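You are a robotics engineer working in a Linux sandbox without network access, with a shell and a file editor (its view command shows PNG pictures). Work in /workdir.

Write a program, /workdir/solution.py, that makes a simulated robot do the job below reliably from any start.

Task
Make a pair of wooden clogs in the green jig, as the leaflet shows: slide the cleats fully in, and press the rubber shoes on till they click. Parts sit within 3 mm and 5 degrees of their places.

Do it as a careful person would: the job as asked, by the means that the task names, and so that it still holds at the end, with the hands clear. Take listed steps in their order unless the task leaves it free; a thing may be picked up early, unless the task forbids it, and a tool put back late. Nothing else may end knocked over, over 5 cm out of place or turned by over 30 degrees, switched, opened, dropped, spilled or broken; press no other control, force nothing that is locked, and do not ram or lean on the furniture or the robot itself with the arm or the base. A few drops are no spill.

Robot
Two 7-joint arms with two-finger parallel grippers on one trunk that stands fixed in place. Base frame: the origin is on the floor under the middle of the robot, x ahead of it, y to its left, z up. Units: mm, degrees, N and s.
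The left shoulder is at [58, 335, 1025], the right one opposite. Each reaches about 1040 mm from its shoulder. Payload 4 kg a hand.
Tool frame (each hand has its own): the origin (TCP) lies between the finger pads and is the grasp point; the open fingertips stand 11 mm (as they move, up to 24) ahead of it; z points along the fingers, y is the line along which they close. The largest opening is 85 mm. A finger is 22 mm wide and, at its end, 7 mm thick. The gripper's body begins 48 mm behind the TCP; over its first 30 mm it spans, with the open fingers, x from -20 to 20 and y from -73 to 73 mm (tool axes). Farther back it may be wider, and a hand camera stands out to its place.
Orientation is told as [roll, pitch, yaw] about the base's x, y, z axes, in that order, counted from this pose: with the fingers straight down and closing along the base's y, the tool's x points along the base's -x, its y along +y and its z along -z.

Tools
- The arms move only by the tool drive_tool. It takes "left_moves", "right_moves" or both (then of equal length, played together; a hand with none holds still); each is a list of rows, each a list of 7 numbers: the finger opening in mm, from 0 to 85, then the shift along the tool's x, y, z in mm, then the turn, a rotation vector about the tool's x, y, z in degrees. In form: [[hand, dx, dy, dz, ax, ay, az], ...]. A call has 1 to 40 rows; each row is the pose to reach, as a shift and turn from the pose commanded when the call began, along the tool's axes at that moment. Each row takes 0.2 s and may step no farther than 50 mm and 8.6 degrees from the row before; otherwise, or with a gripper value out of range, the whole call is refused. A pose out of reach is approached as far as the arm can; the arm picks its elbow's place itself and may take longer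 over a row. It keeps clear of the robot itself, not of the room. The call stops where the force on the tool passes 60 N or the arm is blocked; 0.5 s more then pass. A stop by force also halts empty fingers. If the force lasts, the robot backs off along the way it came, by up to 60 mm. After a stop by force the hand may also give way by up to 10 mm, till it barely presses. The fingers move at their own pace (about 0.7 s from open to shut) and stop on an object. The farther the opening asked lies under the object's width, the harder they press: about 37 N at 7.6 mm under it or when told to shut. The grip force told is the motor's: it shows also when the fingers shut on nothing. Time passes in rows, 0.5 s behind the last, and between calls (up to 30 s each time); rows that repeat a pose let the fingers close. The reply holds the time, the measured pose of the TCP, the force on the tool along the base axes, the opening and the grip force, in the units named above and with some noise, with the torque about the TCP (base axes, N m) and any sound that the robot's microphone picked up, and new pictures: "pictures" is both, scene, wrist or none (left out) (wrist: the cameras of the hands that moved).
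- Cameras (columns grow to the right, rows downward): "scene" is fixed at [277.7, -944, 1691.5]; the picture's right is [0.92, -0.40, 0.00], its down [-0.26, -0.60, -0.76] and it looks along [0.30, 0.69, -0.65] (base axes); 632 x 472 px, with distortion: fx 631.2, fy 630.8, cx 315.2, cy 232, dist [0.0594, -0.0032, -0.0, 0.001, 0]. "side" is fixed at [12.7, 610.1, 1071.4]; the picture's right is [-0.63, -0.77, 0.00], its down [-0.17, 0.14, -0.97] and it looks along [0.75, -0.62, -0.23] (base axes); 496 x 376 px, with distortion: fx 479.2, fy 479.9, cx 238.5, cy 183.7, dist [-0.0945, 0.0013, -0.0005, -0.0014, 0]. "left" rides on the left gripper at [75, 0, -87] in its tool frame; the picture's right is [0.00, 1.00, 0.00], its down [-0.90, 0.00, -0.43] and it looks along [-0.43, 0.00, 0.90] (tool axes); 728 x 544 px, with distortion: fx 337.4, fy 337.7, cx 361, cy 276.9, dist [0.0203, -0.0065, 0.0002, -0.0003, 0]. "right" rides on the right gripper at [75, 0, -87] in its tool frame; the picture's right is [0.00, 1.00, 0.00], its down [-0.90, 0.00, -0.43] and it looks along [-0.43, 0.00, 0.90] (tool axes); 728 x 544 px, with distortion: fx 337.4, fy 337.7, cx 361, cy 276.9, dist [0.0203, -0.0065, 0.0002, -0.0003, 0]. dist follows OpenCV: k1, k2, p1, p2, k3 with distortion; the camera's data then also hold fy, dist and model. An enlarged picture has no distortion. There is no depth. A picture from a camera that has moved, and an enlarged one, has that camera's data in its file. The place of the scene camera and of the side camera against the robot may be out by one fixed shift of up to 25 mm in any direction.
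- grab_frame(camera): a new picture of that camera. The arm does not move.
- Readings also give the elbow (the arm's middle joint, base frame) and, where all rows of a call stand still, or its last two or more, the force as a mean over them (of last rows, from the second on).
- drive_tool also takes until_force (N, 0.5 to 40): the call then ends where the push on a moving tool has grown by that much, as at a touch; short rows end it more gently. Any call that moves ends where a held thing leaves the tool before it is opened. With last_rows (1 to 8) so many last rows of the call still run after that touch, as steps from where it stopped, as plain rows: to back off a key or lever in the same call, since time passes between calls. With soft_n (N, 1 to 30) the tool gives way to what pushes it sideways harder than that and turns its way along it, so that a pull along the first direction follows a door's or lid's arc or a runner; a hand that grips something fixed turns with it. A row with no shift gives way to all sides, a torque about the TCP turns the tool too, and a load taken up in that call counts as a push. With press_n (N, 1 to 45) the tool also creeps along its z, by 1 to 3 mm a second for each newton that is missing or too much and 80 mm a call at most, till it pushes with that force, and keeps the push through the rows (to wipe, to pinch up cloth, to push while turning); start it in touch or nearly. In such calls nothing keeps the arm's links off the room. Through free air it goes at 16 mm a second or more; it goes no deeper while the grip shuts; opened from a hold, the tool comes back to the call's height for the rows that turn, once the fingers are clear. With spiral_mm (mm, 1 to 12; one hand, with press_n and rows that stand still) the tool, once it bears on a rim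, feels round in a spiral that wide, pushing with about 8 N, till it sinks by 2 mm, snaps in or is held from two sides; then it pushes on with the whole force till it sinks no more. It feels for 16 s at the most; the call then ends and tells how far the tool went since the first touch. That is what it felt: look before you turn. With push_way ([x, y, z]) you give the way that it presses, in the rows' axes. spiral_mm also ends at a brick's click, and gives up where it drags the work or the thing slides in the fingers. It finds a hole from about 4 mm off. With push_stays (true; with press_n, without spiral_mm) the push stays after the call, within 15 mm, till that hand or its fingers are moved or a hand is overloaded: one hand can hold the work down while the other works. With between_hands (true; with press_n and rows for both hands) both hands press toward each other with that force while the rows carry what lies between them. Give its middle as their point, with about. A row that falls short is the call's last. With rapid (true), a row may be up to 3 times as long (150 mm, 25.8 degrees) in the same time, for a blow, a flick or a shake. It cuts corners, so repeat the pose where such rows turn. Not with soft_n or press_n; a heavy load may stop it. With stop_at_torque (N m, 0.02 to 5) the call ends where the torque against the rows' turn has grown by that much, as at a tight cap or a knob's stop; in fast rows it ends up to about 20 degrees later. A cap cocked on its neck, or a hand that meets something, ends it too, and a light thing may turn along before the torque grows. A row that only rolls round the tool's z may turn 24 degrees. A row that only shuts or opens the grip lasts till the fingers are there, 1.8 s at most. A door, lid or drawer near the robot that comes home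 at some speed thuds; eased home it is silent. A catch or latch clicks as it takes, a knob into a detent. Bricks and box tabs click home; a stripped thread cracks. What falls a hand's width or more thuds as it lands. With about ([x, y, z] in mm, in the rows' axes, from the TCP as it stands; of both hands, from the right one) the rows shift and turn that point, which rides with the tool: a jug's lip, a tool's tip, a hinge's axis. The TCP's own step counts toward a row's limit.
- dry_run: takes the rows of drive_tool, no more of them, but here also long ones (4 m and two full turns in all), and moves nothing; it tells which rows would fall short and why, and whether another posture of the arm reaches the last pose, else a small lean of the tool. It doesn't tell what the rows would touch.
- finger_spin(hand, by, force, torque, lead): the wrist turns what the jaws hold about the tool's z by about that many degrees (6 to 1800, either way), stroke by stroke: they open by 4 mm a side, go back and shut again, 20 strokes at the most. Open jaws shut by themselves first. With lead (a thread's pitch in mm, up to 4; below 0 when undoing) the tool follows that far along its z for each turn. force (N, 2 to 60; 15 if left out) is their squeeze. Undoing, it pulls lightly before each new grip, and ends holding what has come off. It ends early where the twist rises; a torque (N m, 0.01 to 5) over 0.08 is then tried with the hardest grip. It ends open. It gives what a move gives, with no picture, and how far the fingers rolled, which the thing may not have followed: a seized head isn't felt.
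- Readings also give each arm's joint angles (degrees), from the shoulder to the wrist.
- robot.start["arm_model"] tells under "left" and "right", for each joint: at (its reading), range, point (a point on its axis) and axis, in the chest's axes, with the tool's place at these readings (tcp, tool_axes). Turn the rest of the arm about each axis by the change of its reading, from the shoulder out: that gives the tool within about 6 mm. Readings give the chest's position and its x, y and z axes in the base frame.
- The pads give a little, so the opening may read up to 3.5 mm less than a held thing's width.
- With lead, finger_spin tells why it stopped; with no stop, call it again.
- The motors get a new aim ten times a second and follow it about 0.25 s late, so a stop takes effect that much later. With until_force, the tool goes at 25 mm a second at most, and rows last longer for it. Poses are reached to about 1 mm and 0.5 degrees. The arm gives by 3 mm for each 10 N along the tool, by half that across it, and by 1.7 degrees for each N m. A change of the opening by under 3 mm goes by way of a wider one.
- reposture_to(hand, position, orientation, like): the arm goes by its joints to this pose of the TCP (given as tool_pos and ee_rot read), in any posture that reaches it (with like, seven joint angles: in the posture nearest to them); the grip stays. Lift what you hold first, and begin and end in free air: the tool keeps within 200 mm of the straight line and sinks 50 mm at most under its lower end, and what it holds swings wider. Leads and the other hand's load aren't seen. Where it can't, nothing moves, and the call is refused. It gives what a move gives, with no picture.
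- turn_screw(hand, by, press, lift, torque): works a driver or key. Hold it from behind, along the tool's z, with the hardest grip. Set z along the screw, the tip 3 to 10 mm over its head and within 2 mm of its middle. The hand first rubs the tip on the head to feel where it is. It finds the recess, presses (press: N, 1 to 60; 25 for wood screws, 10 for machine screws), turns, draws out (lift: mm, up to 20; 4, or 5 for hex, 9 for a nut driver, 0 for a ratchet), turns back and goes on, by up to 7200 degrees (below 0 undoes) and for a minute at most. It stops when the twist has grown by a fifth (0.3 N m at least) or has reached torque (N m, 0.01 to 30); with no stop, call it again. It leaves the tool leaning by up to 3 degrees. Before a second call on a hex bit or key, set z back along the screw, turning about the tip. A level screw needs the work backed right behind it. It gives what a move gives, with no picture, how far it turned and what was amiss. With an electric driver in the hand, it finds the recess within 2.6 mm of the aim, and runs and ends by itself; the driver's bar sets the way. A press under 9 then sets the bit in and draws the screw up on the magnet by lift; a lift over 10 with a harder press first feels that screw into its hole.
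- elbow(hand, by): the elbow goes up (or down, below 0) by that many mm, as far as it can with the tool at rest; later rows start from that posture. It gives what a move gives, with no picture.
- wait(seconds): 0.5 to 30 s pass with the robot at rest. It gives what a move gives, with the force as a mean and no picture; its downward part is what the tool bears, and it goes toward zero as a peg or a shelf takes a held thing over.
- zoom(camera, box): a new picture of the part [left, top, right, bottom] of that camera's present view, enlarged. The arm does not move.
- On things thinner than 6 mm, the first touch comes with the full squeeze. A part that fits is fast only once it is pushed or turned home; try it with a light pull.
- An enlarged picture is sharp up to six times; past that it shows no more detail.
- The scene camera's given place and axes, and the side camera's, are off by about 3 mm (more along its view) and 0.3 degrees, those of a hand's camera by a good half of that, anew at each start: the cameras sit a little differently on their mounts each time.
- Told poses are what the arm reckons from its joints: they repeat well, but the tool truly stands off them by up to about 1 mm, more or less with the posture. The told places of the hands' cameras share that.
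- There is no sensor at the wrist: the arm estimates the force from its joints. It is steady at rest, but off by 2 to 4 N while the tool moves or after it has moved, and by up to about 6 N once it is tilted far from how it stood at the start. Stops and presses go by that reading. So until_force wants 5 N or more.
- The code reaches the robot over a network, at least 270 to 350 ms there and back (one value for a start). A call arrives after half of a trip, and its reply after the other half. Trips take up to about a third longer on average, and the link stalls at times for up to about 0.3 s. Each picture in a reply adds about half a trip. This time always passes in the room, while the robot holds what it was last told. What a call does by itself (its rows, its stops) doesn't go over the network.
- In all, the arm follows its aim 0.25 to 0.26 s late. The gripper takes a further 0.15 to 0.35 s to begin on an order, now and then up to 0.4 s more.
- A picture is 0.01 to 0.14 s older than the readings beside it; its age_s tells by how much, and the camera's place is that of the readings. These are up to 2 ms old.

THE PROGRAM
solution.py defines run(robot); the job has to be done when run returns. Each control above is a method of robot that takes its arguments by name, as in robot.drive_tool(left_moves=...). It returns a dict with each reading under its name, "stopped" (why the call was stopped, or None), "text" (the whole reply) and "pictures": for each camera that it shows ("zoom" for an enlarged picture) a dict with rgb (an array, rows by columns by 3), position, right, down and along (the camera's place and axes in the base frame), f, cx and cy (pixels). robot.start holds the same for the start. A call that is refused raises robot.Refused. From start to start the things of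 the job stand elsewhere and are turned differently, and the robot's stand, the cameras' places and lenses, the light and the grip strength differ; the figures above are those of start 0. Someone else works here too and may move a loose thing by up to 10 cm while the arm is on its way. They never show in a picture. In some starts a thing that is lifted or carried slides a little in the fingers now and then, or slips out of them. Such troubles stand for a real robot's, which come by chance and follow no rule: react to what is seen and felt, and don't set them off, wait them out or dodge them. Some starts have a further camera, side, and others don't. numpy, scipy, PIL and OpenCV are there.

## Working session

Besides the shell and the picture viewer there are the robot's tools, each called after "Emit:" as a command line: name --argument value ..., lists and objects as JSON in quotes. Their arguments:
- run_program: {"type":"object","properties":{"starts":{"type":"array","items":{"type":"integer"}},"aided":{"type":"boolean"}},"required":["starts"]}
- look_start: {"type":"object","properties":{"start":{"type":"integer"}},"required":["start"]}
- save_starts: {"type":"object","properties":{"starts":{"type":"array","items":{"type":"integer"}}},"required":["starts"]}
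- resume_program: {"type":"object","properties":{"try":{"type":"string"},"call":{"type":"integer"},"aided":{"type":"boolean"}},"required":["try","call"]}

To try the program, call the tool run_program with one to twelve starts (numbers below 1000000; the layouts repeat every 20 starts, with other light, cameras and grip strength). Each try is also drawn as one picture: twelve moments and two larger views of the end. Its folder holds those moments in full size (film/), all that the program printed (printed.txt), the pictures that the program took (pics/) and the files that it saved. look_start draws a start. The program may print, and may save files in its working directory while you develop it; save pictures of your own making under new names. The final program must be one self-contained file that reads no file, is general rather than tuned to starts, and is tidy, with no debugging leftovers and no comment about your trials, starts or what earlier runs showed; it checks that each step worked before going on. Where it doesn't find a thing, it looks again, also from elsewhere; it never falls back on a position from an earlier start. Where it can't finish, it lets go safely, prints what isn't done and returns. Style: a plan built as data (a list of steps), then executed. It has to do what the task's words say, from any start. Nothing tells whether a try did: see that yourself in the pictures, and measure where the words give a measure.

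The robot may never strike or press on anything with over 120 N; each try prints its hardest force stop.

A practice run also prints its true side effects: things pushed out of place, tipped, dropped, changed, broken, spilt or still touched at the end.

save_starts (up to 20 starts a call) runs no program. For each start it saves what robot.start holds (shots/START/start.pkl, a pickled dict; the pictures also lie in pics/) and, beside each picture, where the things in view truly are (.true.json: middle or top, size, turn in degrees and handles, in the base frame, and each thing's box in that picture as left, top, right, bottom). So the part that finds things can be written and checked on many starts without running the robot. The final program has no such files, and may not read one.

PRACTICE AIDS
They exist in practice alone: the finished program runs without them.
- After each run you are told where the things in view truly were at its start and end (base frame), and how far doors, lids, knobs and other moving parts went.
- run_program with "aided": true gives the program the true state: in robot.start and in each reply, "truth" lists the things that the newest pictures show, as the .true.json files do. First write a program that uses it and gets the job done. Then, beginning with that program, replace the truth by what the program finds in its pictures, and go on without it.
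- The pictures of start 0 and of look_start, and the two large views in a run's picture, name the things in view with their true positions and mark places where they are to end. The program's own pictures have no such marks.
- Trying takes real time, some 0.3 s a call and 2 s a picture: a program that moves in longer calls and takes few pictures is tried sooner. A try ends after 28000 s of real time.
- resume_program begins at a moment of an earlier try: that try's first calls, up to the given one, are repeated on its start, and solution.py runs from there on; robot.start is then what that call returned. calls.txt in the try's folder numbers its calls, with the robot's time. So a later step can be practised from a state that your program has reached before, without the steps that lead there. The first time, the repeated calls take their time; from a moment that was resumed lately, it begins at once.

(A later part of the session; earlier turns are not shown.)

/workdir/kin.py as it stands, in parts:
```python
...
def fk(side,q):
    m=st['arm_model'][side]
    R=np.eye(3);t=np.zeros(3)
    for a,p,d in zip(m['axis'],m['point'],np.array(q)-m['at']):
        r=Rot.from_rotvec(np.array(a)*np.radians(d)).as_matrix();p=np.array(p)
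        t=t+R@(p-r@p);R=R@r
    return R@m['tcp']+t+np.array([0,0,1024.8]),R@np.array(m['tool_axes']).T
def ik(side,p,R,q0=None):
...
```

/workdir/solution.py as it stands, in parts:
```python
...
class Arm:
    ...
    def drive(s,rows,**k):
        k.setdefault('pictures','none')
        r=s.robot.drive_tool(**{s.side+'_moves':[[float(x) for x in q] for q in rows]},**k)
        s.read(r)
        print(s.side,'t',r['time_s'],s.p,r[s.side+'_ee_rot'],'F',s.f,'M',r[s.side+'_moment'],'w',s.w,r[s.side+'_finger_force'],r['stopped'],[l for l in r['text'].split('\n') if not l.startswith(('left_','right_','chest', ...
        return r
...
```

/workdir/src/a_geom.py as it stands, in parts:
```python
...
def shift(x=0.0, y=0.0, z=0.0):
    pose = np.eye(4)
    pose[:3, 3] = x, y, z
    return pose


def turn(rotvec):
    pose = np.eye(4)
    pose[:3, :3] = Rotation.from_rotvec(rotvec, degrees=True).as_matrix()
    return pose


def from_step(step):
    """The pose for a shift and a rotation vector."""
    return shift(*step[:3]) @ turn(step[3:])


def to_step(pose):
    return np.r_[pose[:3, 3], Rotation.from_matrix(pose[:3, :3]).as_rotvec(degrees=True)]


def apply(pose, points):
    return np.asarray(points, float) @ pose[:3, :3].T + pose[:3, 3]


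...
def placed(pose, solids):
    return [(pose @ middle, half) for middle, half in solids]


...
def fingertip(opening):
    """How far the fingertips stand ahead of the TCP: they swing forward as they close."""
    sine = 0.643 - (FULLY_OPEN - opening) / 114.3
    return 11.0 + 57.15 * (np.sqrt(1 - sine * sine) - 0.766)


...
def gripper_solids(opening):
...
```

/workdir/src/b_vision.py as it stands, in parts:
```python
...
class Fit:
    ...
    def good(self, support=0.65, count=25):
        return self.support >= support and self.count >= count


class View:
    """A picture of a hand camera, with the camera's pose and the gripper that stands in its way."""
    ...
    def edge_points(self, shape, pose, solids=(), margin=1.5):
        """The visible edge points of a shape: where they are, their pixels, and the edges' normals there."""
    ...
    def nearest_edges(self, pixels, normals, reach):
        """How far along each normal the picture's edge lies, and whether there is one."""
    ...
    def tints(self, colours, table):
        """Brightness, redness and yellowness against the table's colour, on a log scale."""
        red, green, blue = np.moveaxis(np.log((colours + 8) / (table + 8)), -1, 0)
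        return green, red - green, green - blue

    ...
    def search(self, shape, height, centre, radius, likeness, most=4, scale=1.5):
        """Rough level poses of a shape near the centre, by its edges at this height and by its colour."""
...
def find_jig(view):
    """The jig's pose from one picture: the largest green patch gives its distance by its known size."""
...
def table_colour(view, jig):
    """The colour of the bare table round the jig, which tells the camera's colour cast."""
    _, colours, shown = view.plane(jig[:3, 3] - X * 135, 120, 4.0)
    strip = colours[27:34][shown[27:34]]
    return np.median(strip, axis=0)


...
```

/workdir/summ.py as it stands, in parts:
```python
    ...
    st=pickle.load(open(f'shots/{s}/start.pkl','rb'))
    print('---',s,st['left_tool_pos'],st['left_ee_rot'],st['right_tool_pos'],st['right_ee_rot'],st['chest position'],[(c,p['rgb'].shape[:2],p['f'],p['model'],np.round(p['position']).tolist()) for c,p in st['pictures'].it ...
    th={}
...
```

```bash
cd /workdir; cat > src/c_hand.py <<'E'


# ---------------------------------------------------------------- hands

TOOL_DOWN = turn(Y * 180)
CAMERA_AHEAD = turn(X * 180)


def leaning(lean):
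    """The tool's turn with its camera on the far side and the wrist leaning toward the robot."""
    return turn(-Y * lean) @ CAMERA_AHEAD


def between(a, b, share):
    pose = a @ turn(share * to_step(inv(a) @ b)[3:])
    pose[:3, 3] = a[:3, 3] + share * (b[:3, 3] - a[:3, 3])
    return pose


def gap(a, b):
    """The distance and the angle between two poses."""
    step = to_step(inv(a) @ b)
    return np.linalg.norm(step[:3]), np.linalg.norm(step[3:])


class Hand:
    """One arm with its gripper and camera. aim is the commanded pose, pose the measured one."""

    def __init__(self, robot, side):
        self.robot, self.side = robot, side
        self.read(robot.start)
        self.aim, self.grip, self.mount = self.pose, FULLY_OPEN, CAMERA_MOUNT
        self.sounds = []
        model = robot.start["arm_model"][side]
        chest = np.array(robot.start["chest axes"]).T
        joints = np.array(model["point"]) @ chest.T + robot.start["chest position"]
        self.shoulder = joints[1]
        self.arm_length = np.linalg.norm(joints[3] - joints[1]) + np.linalg.norm(joints[5] - joints[3])
        self.hand_length = np.linalg.norm(np.subtract(model["tcp"], model["point"][5]))
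        self.roll_sign = np.sign(np.dot(model["axis"][6], model["tool_axes"][2]))

    def read(self, reply):
        self.pose = shift(*reply[f"{self.side}_tool_pos"])
        self.pose[:3, :3] = Rotation.from_euler("xyz", reply[f"{self.side}_ee_rot"], degrees=True).as_matrix()
        self.pose = self.pose @ TOOL_DOWN
        self.force = np.array(reply[f"{self.side}_wrist_force"])
        self.opening = reply[f"{self.side}_grip_width"]
        self.joints = reply[f"{self.side}_joint angles"]
        self.stopped = reply["stopped"]

    def stretch(self, pose):
        """How far the arm is stretched for this pose of the tool, as a share of its length."""
        return np.linalg.norm(apply(pose, -Z * self.hand_length) - self.shoulder) / self.arm_length

    def play(self, path, **options):
        """Plays poses as rows. Returns whether all of them were reached."""
        for first in range(0, len(path), 40):
            part, origin = path[first:first + 40], self.aim
            rows = [[self.grip, *map(float, to_step(inv(origin) @ pose))] for pose in part]
            reply = self.robot.drive_tool(**{f"{self.side}_moves": rows}, pictures="none", **options)
            self.read(reply)
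            self.sounds += [line for line in reply["text"].splitlines() if "click" in line]
            if self.stopped or "out of reach" in reply["text"]:
                passed = [between(a, b, k) for a, b in zip([origin, *part], part) for k in np.linspace(0, 1, 21)]
                self.aim = min(passed, key=lambda pose: sum(gap(pose, self.pose)))
                if max(gap(self.aim, self.pose)) > 1.5:
                    self.aim = self.pose
                return False
            self.aim = part[-1]
        return True

    def move(self, *goals, pace=35.0, rest=1, **options):
        """Goes through the goals in straight lines, at no more than pace mm a row."""
        path = []
        for a, b in zip([self.aim, *goals], goals):
            distance, angle = gap(a, b)
            count = max(1, int(np.ceil(1.2 * max(distance / pace, angle / 8.0))))
            shares = np.arange(1, count + 1) / count
            path += [between(a, b, k) for k in shares - 0.03 * np.sin(2 * np.pi * shares)]
        return self.play(path + path[-1:] * rest, **options)

    def travel(self, *goals, **options):
        """A move through free air, after which the measured pose tells where the aim truly is."""
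        arrived = self.move(*goals, **options)
        self.aim = between(self.aim, self.pose, 1.0 if max(gap(self.aim, self.pose)) > 2.5 else 0.25)
        return arrived

    def settle_on(self, goal, weights, tries=6):
        """Nudges the tool until its weighted offsets from the goal are under 1: the joints stick a little."""
        for _ in range(tries):
            offset = np.r_[goal[:3, 3] - self.pose[:3, 3], goal[:3, :3] @ to_step(inv(self.pose) @ goal)[3:]]
            if max(abs(offset * weights)) < 1:
                break
            self.move(shift(*self.aim[:3, 3] + 0.7 * offset[:3]) @ turn(0.7 * offset[3:])
                      @ shift(*-self.aim[:3, 3]) @ self.aim)

    def set_grip(self, opening):
        self.grip = float(np.clip(opening, 0, FULLY_OPEN))
        self.play([self.aim])

    def face_camera_ahead(self):
        """Rolls the tool by half a turn, the way that takes the last joint toward its middle."""
        roll = to_step(inv(self.aim) @ CAMERA_AHEAD)[5]
        roll = min((roll, roll - np.sign(roll) * 360), key=lambda r: abs(self.joints[6] + self.roll_sign * r))
        self.play([self.aim @ turn(Z * roll * k / 9) for k in range(1, 6)])
        self.play([self.aim @ turn(Z * roll * k / 9) for k in range(1, 5)])

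    def look(self):
        picture = self.robot.grab_frame(camera=self.side)["pictures"][self.side]
        return View(picture, self.pose @ self.mount, placed(self.pose, gripper_solids(self.opening)))

    def calibrate(self):
        """Finds how the camera sits on its mount, from the open finger pads in its picture."""
        view = self.look()
        view.gripper = []
        fit = view.fit(PADS, self.pose, (3, 3, 3, 0.01, 0.01, 0.15), reaches=(10, 8, 5, 3, 2, 1.5))
        if fit.good(0.8):
            self.mount = inv(fit.pose) @ view.camera
        return fit.good(0.8)
E
cat > src/d_job.py <<'E'


# ---------------------------------------------------------------- the job

class Kind:
    def __init__(self, name, shape, height, width, tip_height, seat, likeness):
        self.name, self.shape, self.height, self.width = name, shape, height, width
        self.tip_height, self.seat, self.likeness = tip_height, seat, likeness


SOLE_KIND = Kind("sole", SOLE, SOLE_HEIGHT, 55.6, 2.5, PLATE_TOP, sole_likeness)
CLEAT_KIND = Kind("cleat", CLEAT, CLEAT_HEIGHT, 70.0, 16.0, RUNWAY_TOP, cleat_likeness)
SHOE_KIND = Kind("shoe", SHOE, SHOE_HEIGHT, 76.0, 2.0, RUNWAY_TOP + CLEAT_HEIGHT - 10, shoe_likeness)
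KINDS = (SOLE_KIND, CLEAT_KIND, SHOE_KIND)


def grasp(kind, lean):
    """The tool's pose in the frame of a part that it holds."""
    sine, cosine = np.sin(np.radians(lean)), np.cos(np.radians(lean))
    tip = kind.tip_height + 9 * sine
    middle = (tip + kind.height) / 2
    return shift(z=middle) @ leaning(lean) @ shift(z=(middle - tip) / cosine - fingertip(kind.width))


def lifted(pose, height):
    return shift(z=height - pose[2, 3]) @ pose


class Job:
    def __init__(self, robot):
        self.hands = {side: Hand(robot, side) for side in ("left", "right")}
        self.jig = None
        self.table = {}
        self.done = {}

    def sign(self, hand):
        return 1 if hand.side == "left" else -1

    def park(self, hand):
        goal = shift(*self.jig[:3, 3] + (-110, self.sign(hand) * 290, 225)) @ leaning(25)
        hand.travel(lifted(hand.aim, max(hand.aim[2, 3], self.jig[2, 3] + 130)), goal, rest=2)

    def prepare(self):
        for hand in self.hands.values():
            hand.face_camera_ahead()
            hand.travel(shift(580, self.sign(hand) * 300, 1000) @ leaning(25))
        for hand in self.hands.values():
            hand.travel(shift(580, self.sign(hand) * 30, 1000) @ leaning(25), rest=2)
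            log('calibrated', hand.calibrate(), hand.mount[:3, 3])
            view = hand.look()
            self.jig = find_jig(view)
            self.table[hand] = table_colour(view, self.jig)
            log('jig', to_step(self.jig), self.table[hand])
            self.park(hand)

    def detect(self, hand, view, kind, centre, radius):
        def likeness(colours):
            return kind.likeness(*view.tints(colours, self.table[hand]))
        fits = [view.fit(kind.shape, start, (5, 5, 5, 0.3, 0.3, 5), reaches=(5, 4, 3, 2, 1.5))
                for start in view.search(kind.shape, kind.height - 0.5, centre, radius, likeness, most=8)]
        found = []
        for fit in sorted(fits, key=lambda fit: -fit.support):
            if fit.good(0.7, 50) and all(gap(fit.pose, other.pose)[0] > 20 for other in found):
                found.append(fit)
        log('detect', kind.name, [(to_step(f.pose)[[0, 1, 2, 5]], round(f.support, 2), f.count) for f in found])
        show(view, [(kind.shape, f.pose) for f in found], 'det')
        return [fit.pose for fit in found]

    def slot(self, hand, kind, row):
        return shift(row * GROOVE_X, self.sign(hand) * NEST_Y, kind.seat)

    def installed(self):
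        return [solid for (kind, *_), pose in self.done.items() for solid in placed(self.jig @ pose, kind.shape.solids)]

    def pick(self, hand, kind, place):
        self.park(hand)
        centre = self.jig[:3, 3] + (0, self.sign(hand) * 300, 9)
        parts = [p for p in self.detect(hand, hand.look(), kind, centre, 240) if abs((inv(self.jig) @ p)[1, 3]) > 135]
        part = min(parts, key=lambda p: p[0, 3])
        lean = next(a for a in range(15, 50, 3)
                    if max(hand.stretch(shift(z=50) @ p @ grasp(kind, a)) for p in (part, self.jig @ place)) < 0.94)
        grip = grasp(kind, lean)
        hand.grip = min(FULLY_OPEN, kind.width + 24)
        hand.travel(shift(z=45) @ part @ grip, rest=2)
        view = hand.look()
        fit = view.fit(kind.shape, part, (3, 3, 3, 0.3, 0.3, 3))
        log('close', lean, to_step(fit.pose), fit.support, fit.count)
        show(view, [(kind.shape, fit.pose)], 'close')
        part = fit.pose
        hand.travel(shift(z=18) @ part @ grip)
        hand.settle_on(shift(z=18) @ part @ grip, np.array([1, 1, 1, 1, 1, 1]) / 0.8)
        hand.move(shift(z=-18) @ hand.aim, pace=5, until_force=10)
        held = inv(hand.pose) @ part
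        hand.set_grip(0)
        held = inv(hand.pose) @ part
        log('held', hand.opening, to_step(inv(held) @ inv(grip)))
        held = inv(grip) @ from_step(to_step(grip @ held) * (1, 0, 1, 0, 1, 0))
        return held

    def observe(self, hand, kind, held):
        view = hand.look()
        fit = view.fit(kind.shape, hand.pose @ held, (2, 0.5, 1.5, 0.3, 2, 0.3), margin=-1.2)
        log('in hand', to_step(inv(hand.pose @ held) @ fit.pose), fit.support, fit.count)
        solids = placed(fit.pose, kind.shape.solids) + self.installed()
        jig = view.fit(JIG, self.jig, (2, 2, 2, 0.15, 0.15, 0.5), solids, margin=1.0)
        log('jig', to_step(jig.pose), jig.support, jig.count)
        show(view, [(kind.shape, fit.pose, [], -1.2), (JIG, jig.pose, solids, 1.0)], 'hover')
        self.jig = jig.pose
        return view, inv(hand.pose) @ fit.pose

    def carry(self, hand, held, place, height):
        part = hand.pose @ held
        z = self.jig[2, 3] + height
        hand.travel(lifted(part, z) @ inv(held), lifted(self.jig @ place, z) @ inv(held), pace=25)

    def report(self, hand, held, text):
        log(text, to_step(inv(self.jig) @ hand.pose @ held), hand.force, hand.opening, hand.sounds)

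    def sole(self, hand, row):
        kind, out = SOLE_KIND, self.sign(hand)
        place = self.slot(hand, kind, row)
        held = self.pick(hand, kind, place)
        self.carry(hand, held, place, 53)
        view, held = self.observe(hand, kind, held)

        def tool(x=0, y=0, z=0):
            return self.jig @ shift(x, y * out, z) @ place @ inv(held)
        hand.travel(tool(0, 2, 27), tool(0, 2, 14), pace=6)
        hand.settle_on(tool(0, 2, 14), 1 / np.array([0.35, 1, 1, 0.5, 0.5, 0.4]))
        self.report(hand, held, 'low')
        hand.move(shift(0, -2.5 * out, 0) @ hand.aim)
        self.report(hand, held, 'side')
        hand.move(shift(z=-18) @ hand.aim, pace=3, until_force=10)
        self.report(hand, held, 'down')
        hand.set_grip(kind.width + 10)
        hand.travel(shift(z=50) @ hand.aim, rest=2)
        view = hand.look()
        jig = view.fit(JIG, self.jig, (2, 2, 2, 0.15, 0.15, 0.5), self.installed() + placed(self.jig @ place, SOLE.solids))
        self.jig = jig.pose
        fit = view.fit(SOLE, self.jig @ place, (2, 2, 2, 1, 1, 2), placed(self.jig, JIG.solids), margin=0)
        log('placed', to_step(inv(self.jig) @ fit.pose), fit.support, fit.count, jig.support)
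        show(view, [(SOLE, fit.pose, placed(self.jig, JIG.solids), 0)], 'after')
        self.done[kind, hand, row] = inv(self.jig) @ fit.pose

    def cleat(self, hand, row):
        kind, out = CLEAT_KIND, self.sign(hand)
        sole = from_step(to_step(self.done[SOLE_KIND, hand, 0]) * (1, 1, 0, 0, 0, 1)) @ shift(z=PLATE_TOP)
        place = sole @ shift(row * GROOVE_X, 0, GROOVE_FLOOR)
        start = place @ shift(y=out * 73)
        held = self.pick(hand, kind, start)
        self.carry(hand, held, start, 48)

        def tool(x=0, y=0, z=0):
            return self.jig @ place @ shift(x, y * out, z) @ inv(held)
        hand.travel(tool(0, 73, 4), pace=6, rest=2)
        view, held = self.observe(hand, kind, held)
        hand.travel(tool(0, 73, 3))
        hand.settle_on(tool(0, 73, 3), 1 / np.array([0.35, 1, 1, 0.4, 0.6, 0.4]))
        self.report(hand, held, 'low')
        hand.move(shift(z=-7) @ hand.aim, pace=2, until_force=6)
        self.report(hand, held, 'down')
        hand.move(shift(z=-1) @ hand.aim)
        self.report(hand, held, 'down')
        for k in (5, 5, 15, 20, 20, 6, 4, 3):
            hand.move(shift(y=-out * k) @ hand.aim, pace=3, until_force=25)
            self.report(hand, held, 'slide')
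        hand.move(hand.pose)
        hand.set_grip(kind.width + 8)
        hand.travel(shift(z=40) @ hand.aim, rest=2)
        view = hand.look()
        jig = view.fit(JIG, self.jig, (2, 2, 2, 0.15, 0.15, 0.5), self.installed() + placed(self.jig @ place, CLEAT.solids))
        self.jig = jig.pose
        fit = view.fit(CLEAT, self.jig @ place, (2, 2, 2, 1, 1, 2), self.installed(), margin=0)
        log('placed', to_step(inv(self.jig) @ fit.pose), fit.support, fit.count, jig.support)
        show(view, [(CLEAT, fit.pose, self.installed(), 0)], 'after')
        self.done[kind, hand, row] = inv(self.jig) @ fit.pose

    def shoe(self, hand, row):
        kind, out = SHOE_KIND, self.sign(hand)
        cleat = from_step(to_step(self.done[CLEAT_KIND, hand, row]) * (1, 1, 0, 0, 0, 1)) @ shift(z=RUNWAY_TOP)
        place = cleat @ shift(z=CLEAT_HEIGHT - 10)
        held = self.pick(hand, kind, place)
        self.carry(hand, held, place, 78)

        def tool(x=0, y=0, z=0):
            return self.jig @ place @ shift(x, y * out, z) @ inv(held)
        hand.travel(tool(0, 0, 15), pace=6, rest=2)
        view, held = self.observe(hand, kind, held)
        hand.travel(tool(0, 0, 13))
        hand.settle_on(tool(0, 0, 13), 1 / np.array([0.4, 0.4, 1, 0.6, 0.6, 0.5]))
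        self.report(hand, held, 'low')
        for k in (3, 2, 2, 2, 2, 3, 3, 3, 3, 3, 3):
            hand.move(shift(z=-k) @ hand.aim, pace=2)
            self.report(hand, held, 'press')
            if hand.force[2] > 40:
                break
        hand.move(hand.pose)
        hand.set_grip(kind.width + 6)
        hand.travel(shift(z=40) @ hand.aim, rest=2)
        view = hand.look()
        jig = view.fit(JIG, self.jig, (2, 2, 2, 0.15, 0.15, 0.5), self.installed() + placed(self.jig @ place, SHOE.solids))
        self.jig = jig.pose
        fit = view.fit(SHOE, self.jig @ place, (2, 2, 2, 1, 1, 2), margin=0)
        log('placed', to_step(inv(self.jig) @ fit.pose), fit.support, fit.count, jig.support)
        show(view, [(SHOE, fit.pose, [], 0)], 'after')
        self.done[kind, hand, row] = inv(self.jig) @ fit.pose


PLAN = [("sole", "right", 0), ("sole", "left", 0),
        ("cleat", "left", -1), ("cleat", "left", 1), ("cleat", "right", -1), ("cleat", "right", 1),
        ("shoe", "right", -1), ("shoe", "right", 1), ("shoe", "left", -1), ("shoe", "left", 1)]


def run(robot):
    job = Job(robot)
    job.prepare()
    for what, side, row in PLAN:
        log('=====', what, side, row)
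        getattr(job, what)(job.hands[side], row)
        job.park(job.hands[side])
E
cat > src/z_debug.py <<'E'


import pickle
from PIL import Image
np.set_printoptions(precision=2, suppress=True, linewidth=200)
_n = [0, 0]
def log(*a): print(f'[{_n[1]}]', *a, flush=True)
def show(view, items, name, scale=2):
    im = cv2.resize(view.image.astype(np.uint8), None, fx=scale, fy=scale, interpolation=cv2.INTER_CUBIC)
    for shape, pose, *rest in items:
        P, uv, n = view.edge_points(shape, pose, *rest)
        if not len(P): continue
        off, found = view.nearest_edges(uv, n, 1.5)
        for u, ok in zip(uv, found & (abs(off) < .8)):
            cv2.circle(im, tuple(((u + .5) * scale - .5).round().astype(int)), 1, (0, 0, 255) if ok else (255, 0, 0), -1)
    _n[0] += 1
    Image.fromarray(im).save(f'v{_n[1]:03d}_{_n[0]:02d}_{name}.jpg', quality=88)
class Spy:
    def __init__(s, robot): s.r = robot; s.start = robot.start; s.f = open('trace.txt', 'w')
    def __getattr__(s, name):
        def call(**k):
            r = getattr(s.r, name)(**k); _n[1] += 1
            if name == 'drive_tool':
                h = 'left' if 'left_moves' in k else 'right'
                extra = [l for l in r['text'].split('\n') if not l.startswith(('left_', 'right_', 'chest', 'time_s')) and 'joints allow' not in l]
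                print(_n[1], r['time_s'], h, len(k[h + '_moves']), r[h + '_tool_pos'], r[h + '_ee_rot'], 'F', r[h + '_wrist_force'], 'M', r[h + '_moment'], r[h + '_grip_width'], r[h + '_finger_force'], r[h + '_joint angles'], extra, file=s.f, flush=True)
                if extra and not all('as much as was asked' in e for e in extra): log('NOTE', extra)
            return r
        return call
_look = Hand.look
def look(self):
    v = _look(self)
    pickle.dump(dict(camera=v.camera, gripper=v.gripper, pose=self.pose, opening=self.opening, side=self.side, focal=v.focal, centre=v.centre, dist=v.distortion), open(f'c{_n[1]:03d}.pkl', 'wb'))
    return v
Hand.look = look
_run = run
def run(robot): _run(Spy(robot))
E
cat > build.sh <<'E'
#!/bin/sh
cd /workdir; cat src/[a-z]_*.py > solution.py; python3 -c "import solution"
E
chmod +x build.sh; ./build.sh
```

```text
(no output)
```

Emit:
run_program --starts '[7]'

```text
start 7: the program ran to its end; ended at 473 s after 272 calls; force stops 0; side effects: none; picture: runs/008_start7/film.png
truly, at the start (base frame, mm): clog sole middle [673.0, 314.0, 757.0], turned -85.0 degrees; dovetailed cleat middle [588.0, 198.0, 765.0], turned -85.0 degrees; dovetailed cleat middle [651.0, 203.0, 765.0], turned -85.0 degrees; clog sole middle [658.0, -373.0, 757.0], turned -93.0 degrees; dovetailed cleat middle [569.0, -260.0, 765.0], turned -93.0 degrees; dovetailed cleat middle [632.0, -264.0, 765.0], turned -93.0 degrees; rubber shoe middle [713.0, 209.0, 755.0], turned -85.0 degrees; rubber shoe middle [776.0, 215.0, 755.0], turned -85.0 degrees; rubber shoe middle [695.0, -267.0, 755.0], turned -93.0 degrees; rubber shoe middle [758.0, -270.0, 755.0], turned -93.0 degrees; parts board middle [662.0, -315.0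, 744.0], turned -93.0 degrees; parts board middle [678.0, 256.0, 744.0], turned -85.0 degrees; clog jig middle [707.0, -20.0, 763.0], turned -90.0 degrees
truly, at the end (base frame, mm): clog sole middle [695.0, 72.0, 772.0], turned -82.0 degrees; dovetailed cleat middle [735.0, 114.0, 790.0], turned -82.0 degrees; dovetailed cleat middle [649.0, 66.0, 790.0], turned -82.0 degrees; clog sole middle [707.0, -21.0, 772.0], turned -82.0 degrees; dovetailed cleat middle [662.0, -28.0, 790.0], turned -82.0 degrees; dovetailed cleat middle [759.0, -69.0, 790.0], turned -85.0 degrees; rubber shoe middle [689.0, 24.0, 786.0], turned -85.0 degrees; rubber shoe middle [775.0, 223.0, 755.0], turned -83.0 degrees; rubber shoe middle [699.0, -66.0, 785.0], turned -100.0 degrees; rubber shoe middle [719.0, -323.0, 755.0], turned -99.0 degrees; parts board middle [662.0, -316.0, 744.0], turned -93.0 degrees; parts board middle [676.0, 261.0, 744.0], turned -83.0 degrees; clog jig middle [700.0, 25.0, 763.0], turned -82.0 degrees; clog leaflet middle [964.0, 76.0, 873.0], turned -85.0 degrees
228] press [-45.69  47.23  65.33  -0.12   0.12  -0.11] [-0.8  0.  -0.4] 75.7 []
[229] press [-45.31  46.72  63.23  -0.12   0.12  -0.11] [-0.5 -0.1 -1.3] 75.7 []
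[230] press [-45.37  46.85  62.94  -0.02   0.02  -0.18] [ 0.7 -0.6  2.9] 75.7 []
[231] press [-45.27  46.88  62.84   0.07   0.02  -0.15] [-0.9  0.4  5.4] 75.7 []
[232] press [-45.27  46.88  62.84   0.07   0.02  -0.15] [-2.2  0.9  8.1] 75.7 []
[233] press [-44.97  46.84  62.94  -0.02   0.02  -0.18] [-3.   2.  11.7] 75.7 []
[234] press [-44.84  46.83  62.84  -0.02  -0.08  -0.18] [-4.9  3.  16.9] 75.7 []
[235] press [-45.01  46.77  62.84   0.07  -0.18  -0.15] [-5.3  3.  20.8] 75.7 []
[236] press [-44.97  46.77  62.75   0.07  -0.28  -0.15] [-5.2  2.3 24.8] 75.7 []
[237] press [-44.97  46.77  62.75   0.07  -0.28  -0.15] [-6.8  3.1 28.6] 75.7 []
[238] press [-44.83  46.77  62.75   0.07  -0.38  -0.25] [-8.2  3.3 32.3] 75.7 []
[242] placed [-46.51  50.32  55.6    0.16   0.22   2.59] 0.40458015267175573 131 0.18446601941747573
[243] ===== shoe left 1
[245] detect shoe [(array([774.71, 224.6 , 748.16,   6.93]), np.float64(0.88), 131), (array([778.61, 204.6 , 744.85,   6.78]), np.float64(0.79), 131), (array([496.8 , 195.71, 753.4 ,   0.67]), np.float64(0.73), 131)]
[247] close 18 [497.15 195.72 757.75  -0.02   0.12   0.12] 0.33587786259541985 131
[250] held 0.0 [-0.24  0.01  0.07  0.12 -0.12 -0.19]
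[253] in hand [ 0.54 -0.13  2.58 -0.04 -0.59 -0.15] 0.33962264150943394 106
[253] jig [708.53 -20.66 738.28   0.24  -0.11   1.31] 0.21226415094339623 212
[256] low [45.87 47.17 69.04  0.1   0.04 -0.14] [ 0.2 -0.3 -0.4] 0.0 []
[257] press [44.86 46.98 65.34  0.1   0.04 -0.14] [-0.1 -0.2  0.4] 0.0 []
[258] press [45.36 47.16 63.44  0.1   0.04 -0.14] [-0.6  0.2 -0.1] 0.0 []
[259] press [45.55 46.85 61.34  0.1   0.04 -0.14] [ 0.8  0.  -0.4] 0.0 []
[260] press [45.27 47.85 59.24  0.1   0.04 -0.14] [1.2 0.4 1.7] 0.0 []
[261] press [44.88 47.35 58.05  0.1  -0.06 -0.24] [ 0.7 -0.3  1.4] 0.0 []
[262] press [44.88 47.42 58.05  0.01 -0.06 -0.17] [-1.1  0.   4.6] 0.0 []
[263] press [44.88 47.42 58.05  0.01 -0.06 -0.17] [-2.9  0.9  8. ] 0.0 []
[264] press [44.91 47.42 57.95  0.01 -0.16 -0.17] [-4.6  1.3 11.5] 0.0 []
[265] press [44.91 47.42 57.95  0.01 -0.16 -0.17] [-6.4  1.9 14.6] 0.0 []
[266] press [44.91 47.42 57.95  0.01 -0.16 -0.17] [-7.9  2.5 18.5] 0.0 []
[267] press [44.84 47.4  57.96 -0.09 -0.26 -0.2 ] [-9.7  3.2 21.9] 0.0 []
[271] placed [45.13 49.22 56.19 -0.35 -0.14 -4.77] 0.20610687022900764 131 0.23834196891191708
```

```bash
cd /workdir; sed 's/np.float64//g;s/array//g' runs/008_start7/printed.txt | cut -c1-200 | head -64
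```

```text
[8] calibrated True [ 74.89  -0.15 -87.12]
[9] jig [707.22 -19.31 738.79   0.12  -0.12   0.07] [187.58 167.54 142.86]
[12] calibrated True [ 73.57  -0.98 -85.52]
[13] jig [707.68 -20.49 737.56  -0.04  -0.36   0.  ] [168.81 148.76 125.47]
[14] ===== sole right 0
[16] detect sole [(([ 658.62, -373.73,  749.18,   -3.12]), (1.0), 218)]
[18] close 15 [ 658.15 -373.64  748.68   -0.11    0.02   -3.14] 1.0 203
[21] held 56.2 [-0.04  0.11  0.21  0.02  0.08  0.12]
[23] in hand [-0.   -0.01  0.02  0.01  0.07 -0.05] 0.8974358974358975 195
[23] jig [706.98 -20.55 738.84   0.02  -0.1   -0.  ] 1.0 183
[24] low [ -0.03 -50.06  37.79  -0.01  -0.12  -0.25] [ 0.3  0.8 -1.2] 56.2 []
[25] side [  0.47 -46.86  38.19  -0.01  -0.12  -0.25] [ 0.2 -0.5 -1. ] 56.2 []
[26] down [  0.61 -47.2   25.08  -0.1   -0.02  -0.17] [ 0.7 -0.3  7.2] 56.2 []
[29] placed [  0.44 -47.13  24.84   0.03   0.03  -0.2 ] 1.0 215 0.8947368421052632
[30] ===== sole left 0
[32] detect sole [(([672.47, 314.44, 748.81,   5.19]), (1.0), 218)]
[34] close 15 [671.98 314.55 748.41   0.06   0.01   5.27] 1.0 201
[37] held 56.2 [ 0.04  0.15 -0.01  0.13  0.09 -0.12]
[39] in hand [ 0.04  0.01  0.12 -0.15 -0.09 -0.01] 0.8601036269430051 193
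[39] jig [706.8  -19.58 739.    -0.07  -0.14   0.02] 0.9226190476190477 168
[40] low [ 0.08 49.89 38.4  -0.17 -0.04 -0.26] [-0.9 -0.7 -1.2] 56.2 []
[41] side [ 0.17 47.2  37.79 -0.17 -0.04 -0.16] [ 0.6  1.3 -0.6] 56.2 []
[42] down [-0.1  47.33 24.59  0.12  0.06 -0.18] [-2.   0.5  6.2] 56.2 []
[45] placed [ 0.   47.11 24.78  0.11  0.02 -0.07] 1.0 218 0.8849557522123894
[46] ===== cleat left -1
[48] detect cleat [(([650.26, 203.12, 744.6 ,   5.19]), (0.78), 82)]
[50] close 15 [650.45 203.9  748.74   0.01  -0.25   5.09] 0.9895833333333334 192
[53] held 69.8 [-0.03 -0.17  0.27 -0.    0.15  0.11]
[56] in hand [-0.25 -0.01 -0.3  -0.05 -0.26 -0.02] 0.8489583333333334 192
[56] jig [706.69 -19.4  739.    -0.09  -0.11  -0.11] 0.7464788732394366 142
[57] low [-45.83 120.02  36.99  -0.15   0.1   -0.16] [-0.4 -0.3 -0.9] 69.8 []
[58] down [-45.43 120.08  34.89  -0.06   0.1   -0.13] [-0.2 -1.2  0.8] 69.8 []
[59] down [-45.07 120.08  34.8   -0.06   0.    -0.13] [ 0.9 -0.8  2.2] 69.8 []
[60] slide [-45.33 115.98  34.59  -0.06   0.1   -0.13] [0.3 1.3 2. ] 69.8 []
[61] slide [-45.55 109.98  34.58  -0.06   0.    -0.13] [0.9 2.4 2.1] 69.8 []
[62] slide [-45.73  95.94  34.76   0.04   0.    -0.11] [-0.7  1.6  2.1] 69.8 []
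[63] slide [-45.34  74.84  34.62   0.04   0.1   -0.21] [0.9 2.3 2.2] 69.8 []
[64] slide [-45.25  56.14  34.59   0.04   0.    -0.11] [0.2 3.6 2.3] 69.8 []
[65] slide [-45.33  49.14  34.48   0.04   0.    -0.11] [1.2 1.2 2.1] 69.8 []
[66] slide [-45.39  46.94  34.58   0.04   0.1   -0.11] [0.1 3.5 2.8] 69.8 []
[67] slide [-45.35  46.9   34.57   0.14   0.2    0.02] [-1.   6.3  3.8] 69.8 []
[71] placed [-45.3   47.08  34.9    0.01   0.2   -0.09] 0.7911392405063291 158 0.8506224066390041
[72] ===== cleat left 1
[74] detect cleat [(([587.2 , 201.25, 749.48,   5.18]), (0.93), 70)]
[76] close 15 [587.63 198.64 749.35   0.01   0.16   5.36] 0.765625 192
[79] held 69.8 [ 0.62 -0.37 -0.24 -0.02 -0.16 -0.06]
[82] in hand [-0.1  -0.02 -0.75 -0.02 -0.47 -0.06] 0.7760416666666666 192
[82] jig [706.5  -19.22 738.92   0.07  -0.1    0.04] 0.8333333333333334 120
[84] low [ 45.78 119.97  37.44   0.     0.19  -0.17] [-0.3 -0.7 -1.7] 69.8 []
[85] down [ 45.97 119.77  34.34   0.     0.19  -0.17] [-0.3 -1.7 -0.4] 69.8 []
[86] down [ 46.13 119.67  34.34   0.     0.09  -0.17] [-0.1 -1.3  1. ] 69.8 []
[87] slide [ 46.43 115.17  34.45   0.     0.09  -0.07] [-0.6  1.7  1.7] 69.8 []
[88] slide [ 46.49 110.77  34.56   0.    -0.01  -0.07] [0.7 1.  1.1] 69.8 []
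[89] slide [46.57 94.67 34.47  0.   -0.01 -0.17] [1.2 0.8 2.1] 69.8 []
[90] slide [46.3  74.87 34.4   0.    0.09 -0.17] [0.9 1.7 2.3] 69.8 []
[91] slide [46.19 54.33 34.42  0.1   0.09 -0.14] [0.2 2.  2.3] 69.8 []
[92] slide [45.94 49.37 34.43  0.   -0.01 -0.07] [0.8 1.6 2.6] 69.8 []
[93] slide [45.98 46.83 34.53  0.1   0.09 -0.04] [-0.6  3.4  2.6] 69.8 []
[94] slide [46.02 46.79 34.53  0.2   0.19 -0.02] [-1.9  6.7  3. ] 69.8 []
[98] placed [45.7  47.19 34.48  0.16 -0.25 -0.23] 0.7848101265822784 158 0.9024390243902439
[99] ===== cleat right -1
[101] detect cleat [(([ 569.77, -260.5 ,  750.61,   -3.13]), (0.98), 94), (([ 631.78, -263.66,  743.52,   -2.64]), (0.91), 82)]
[103] close 15 [ 570.05 -260.88  751.47    0.01    0.13   -3.07] 0.8645833333333334 192
[107] held 69.8 [ 0.35  0.39  0.63 -0.29 -0.03 -0.2 ]
```

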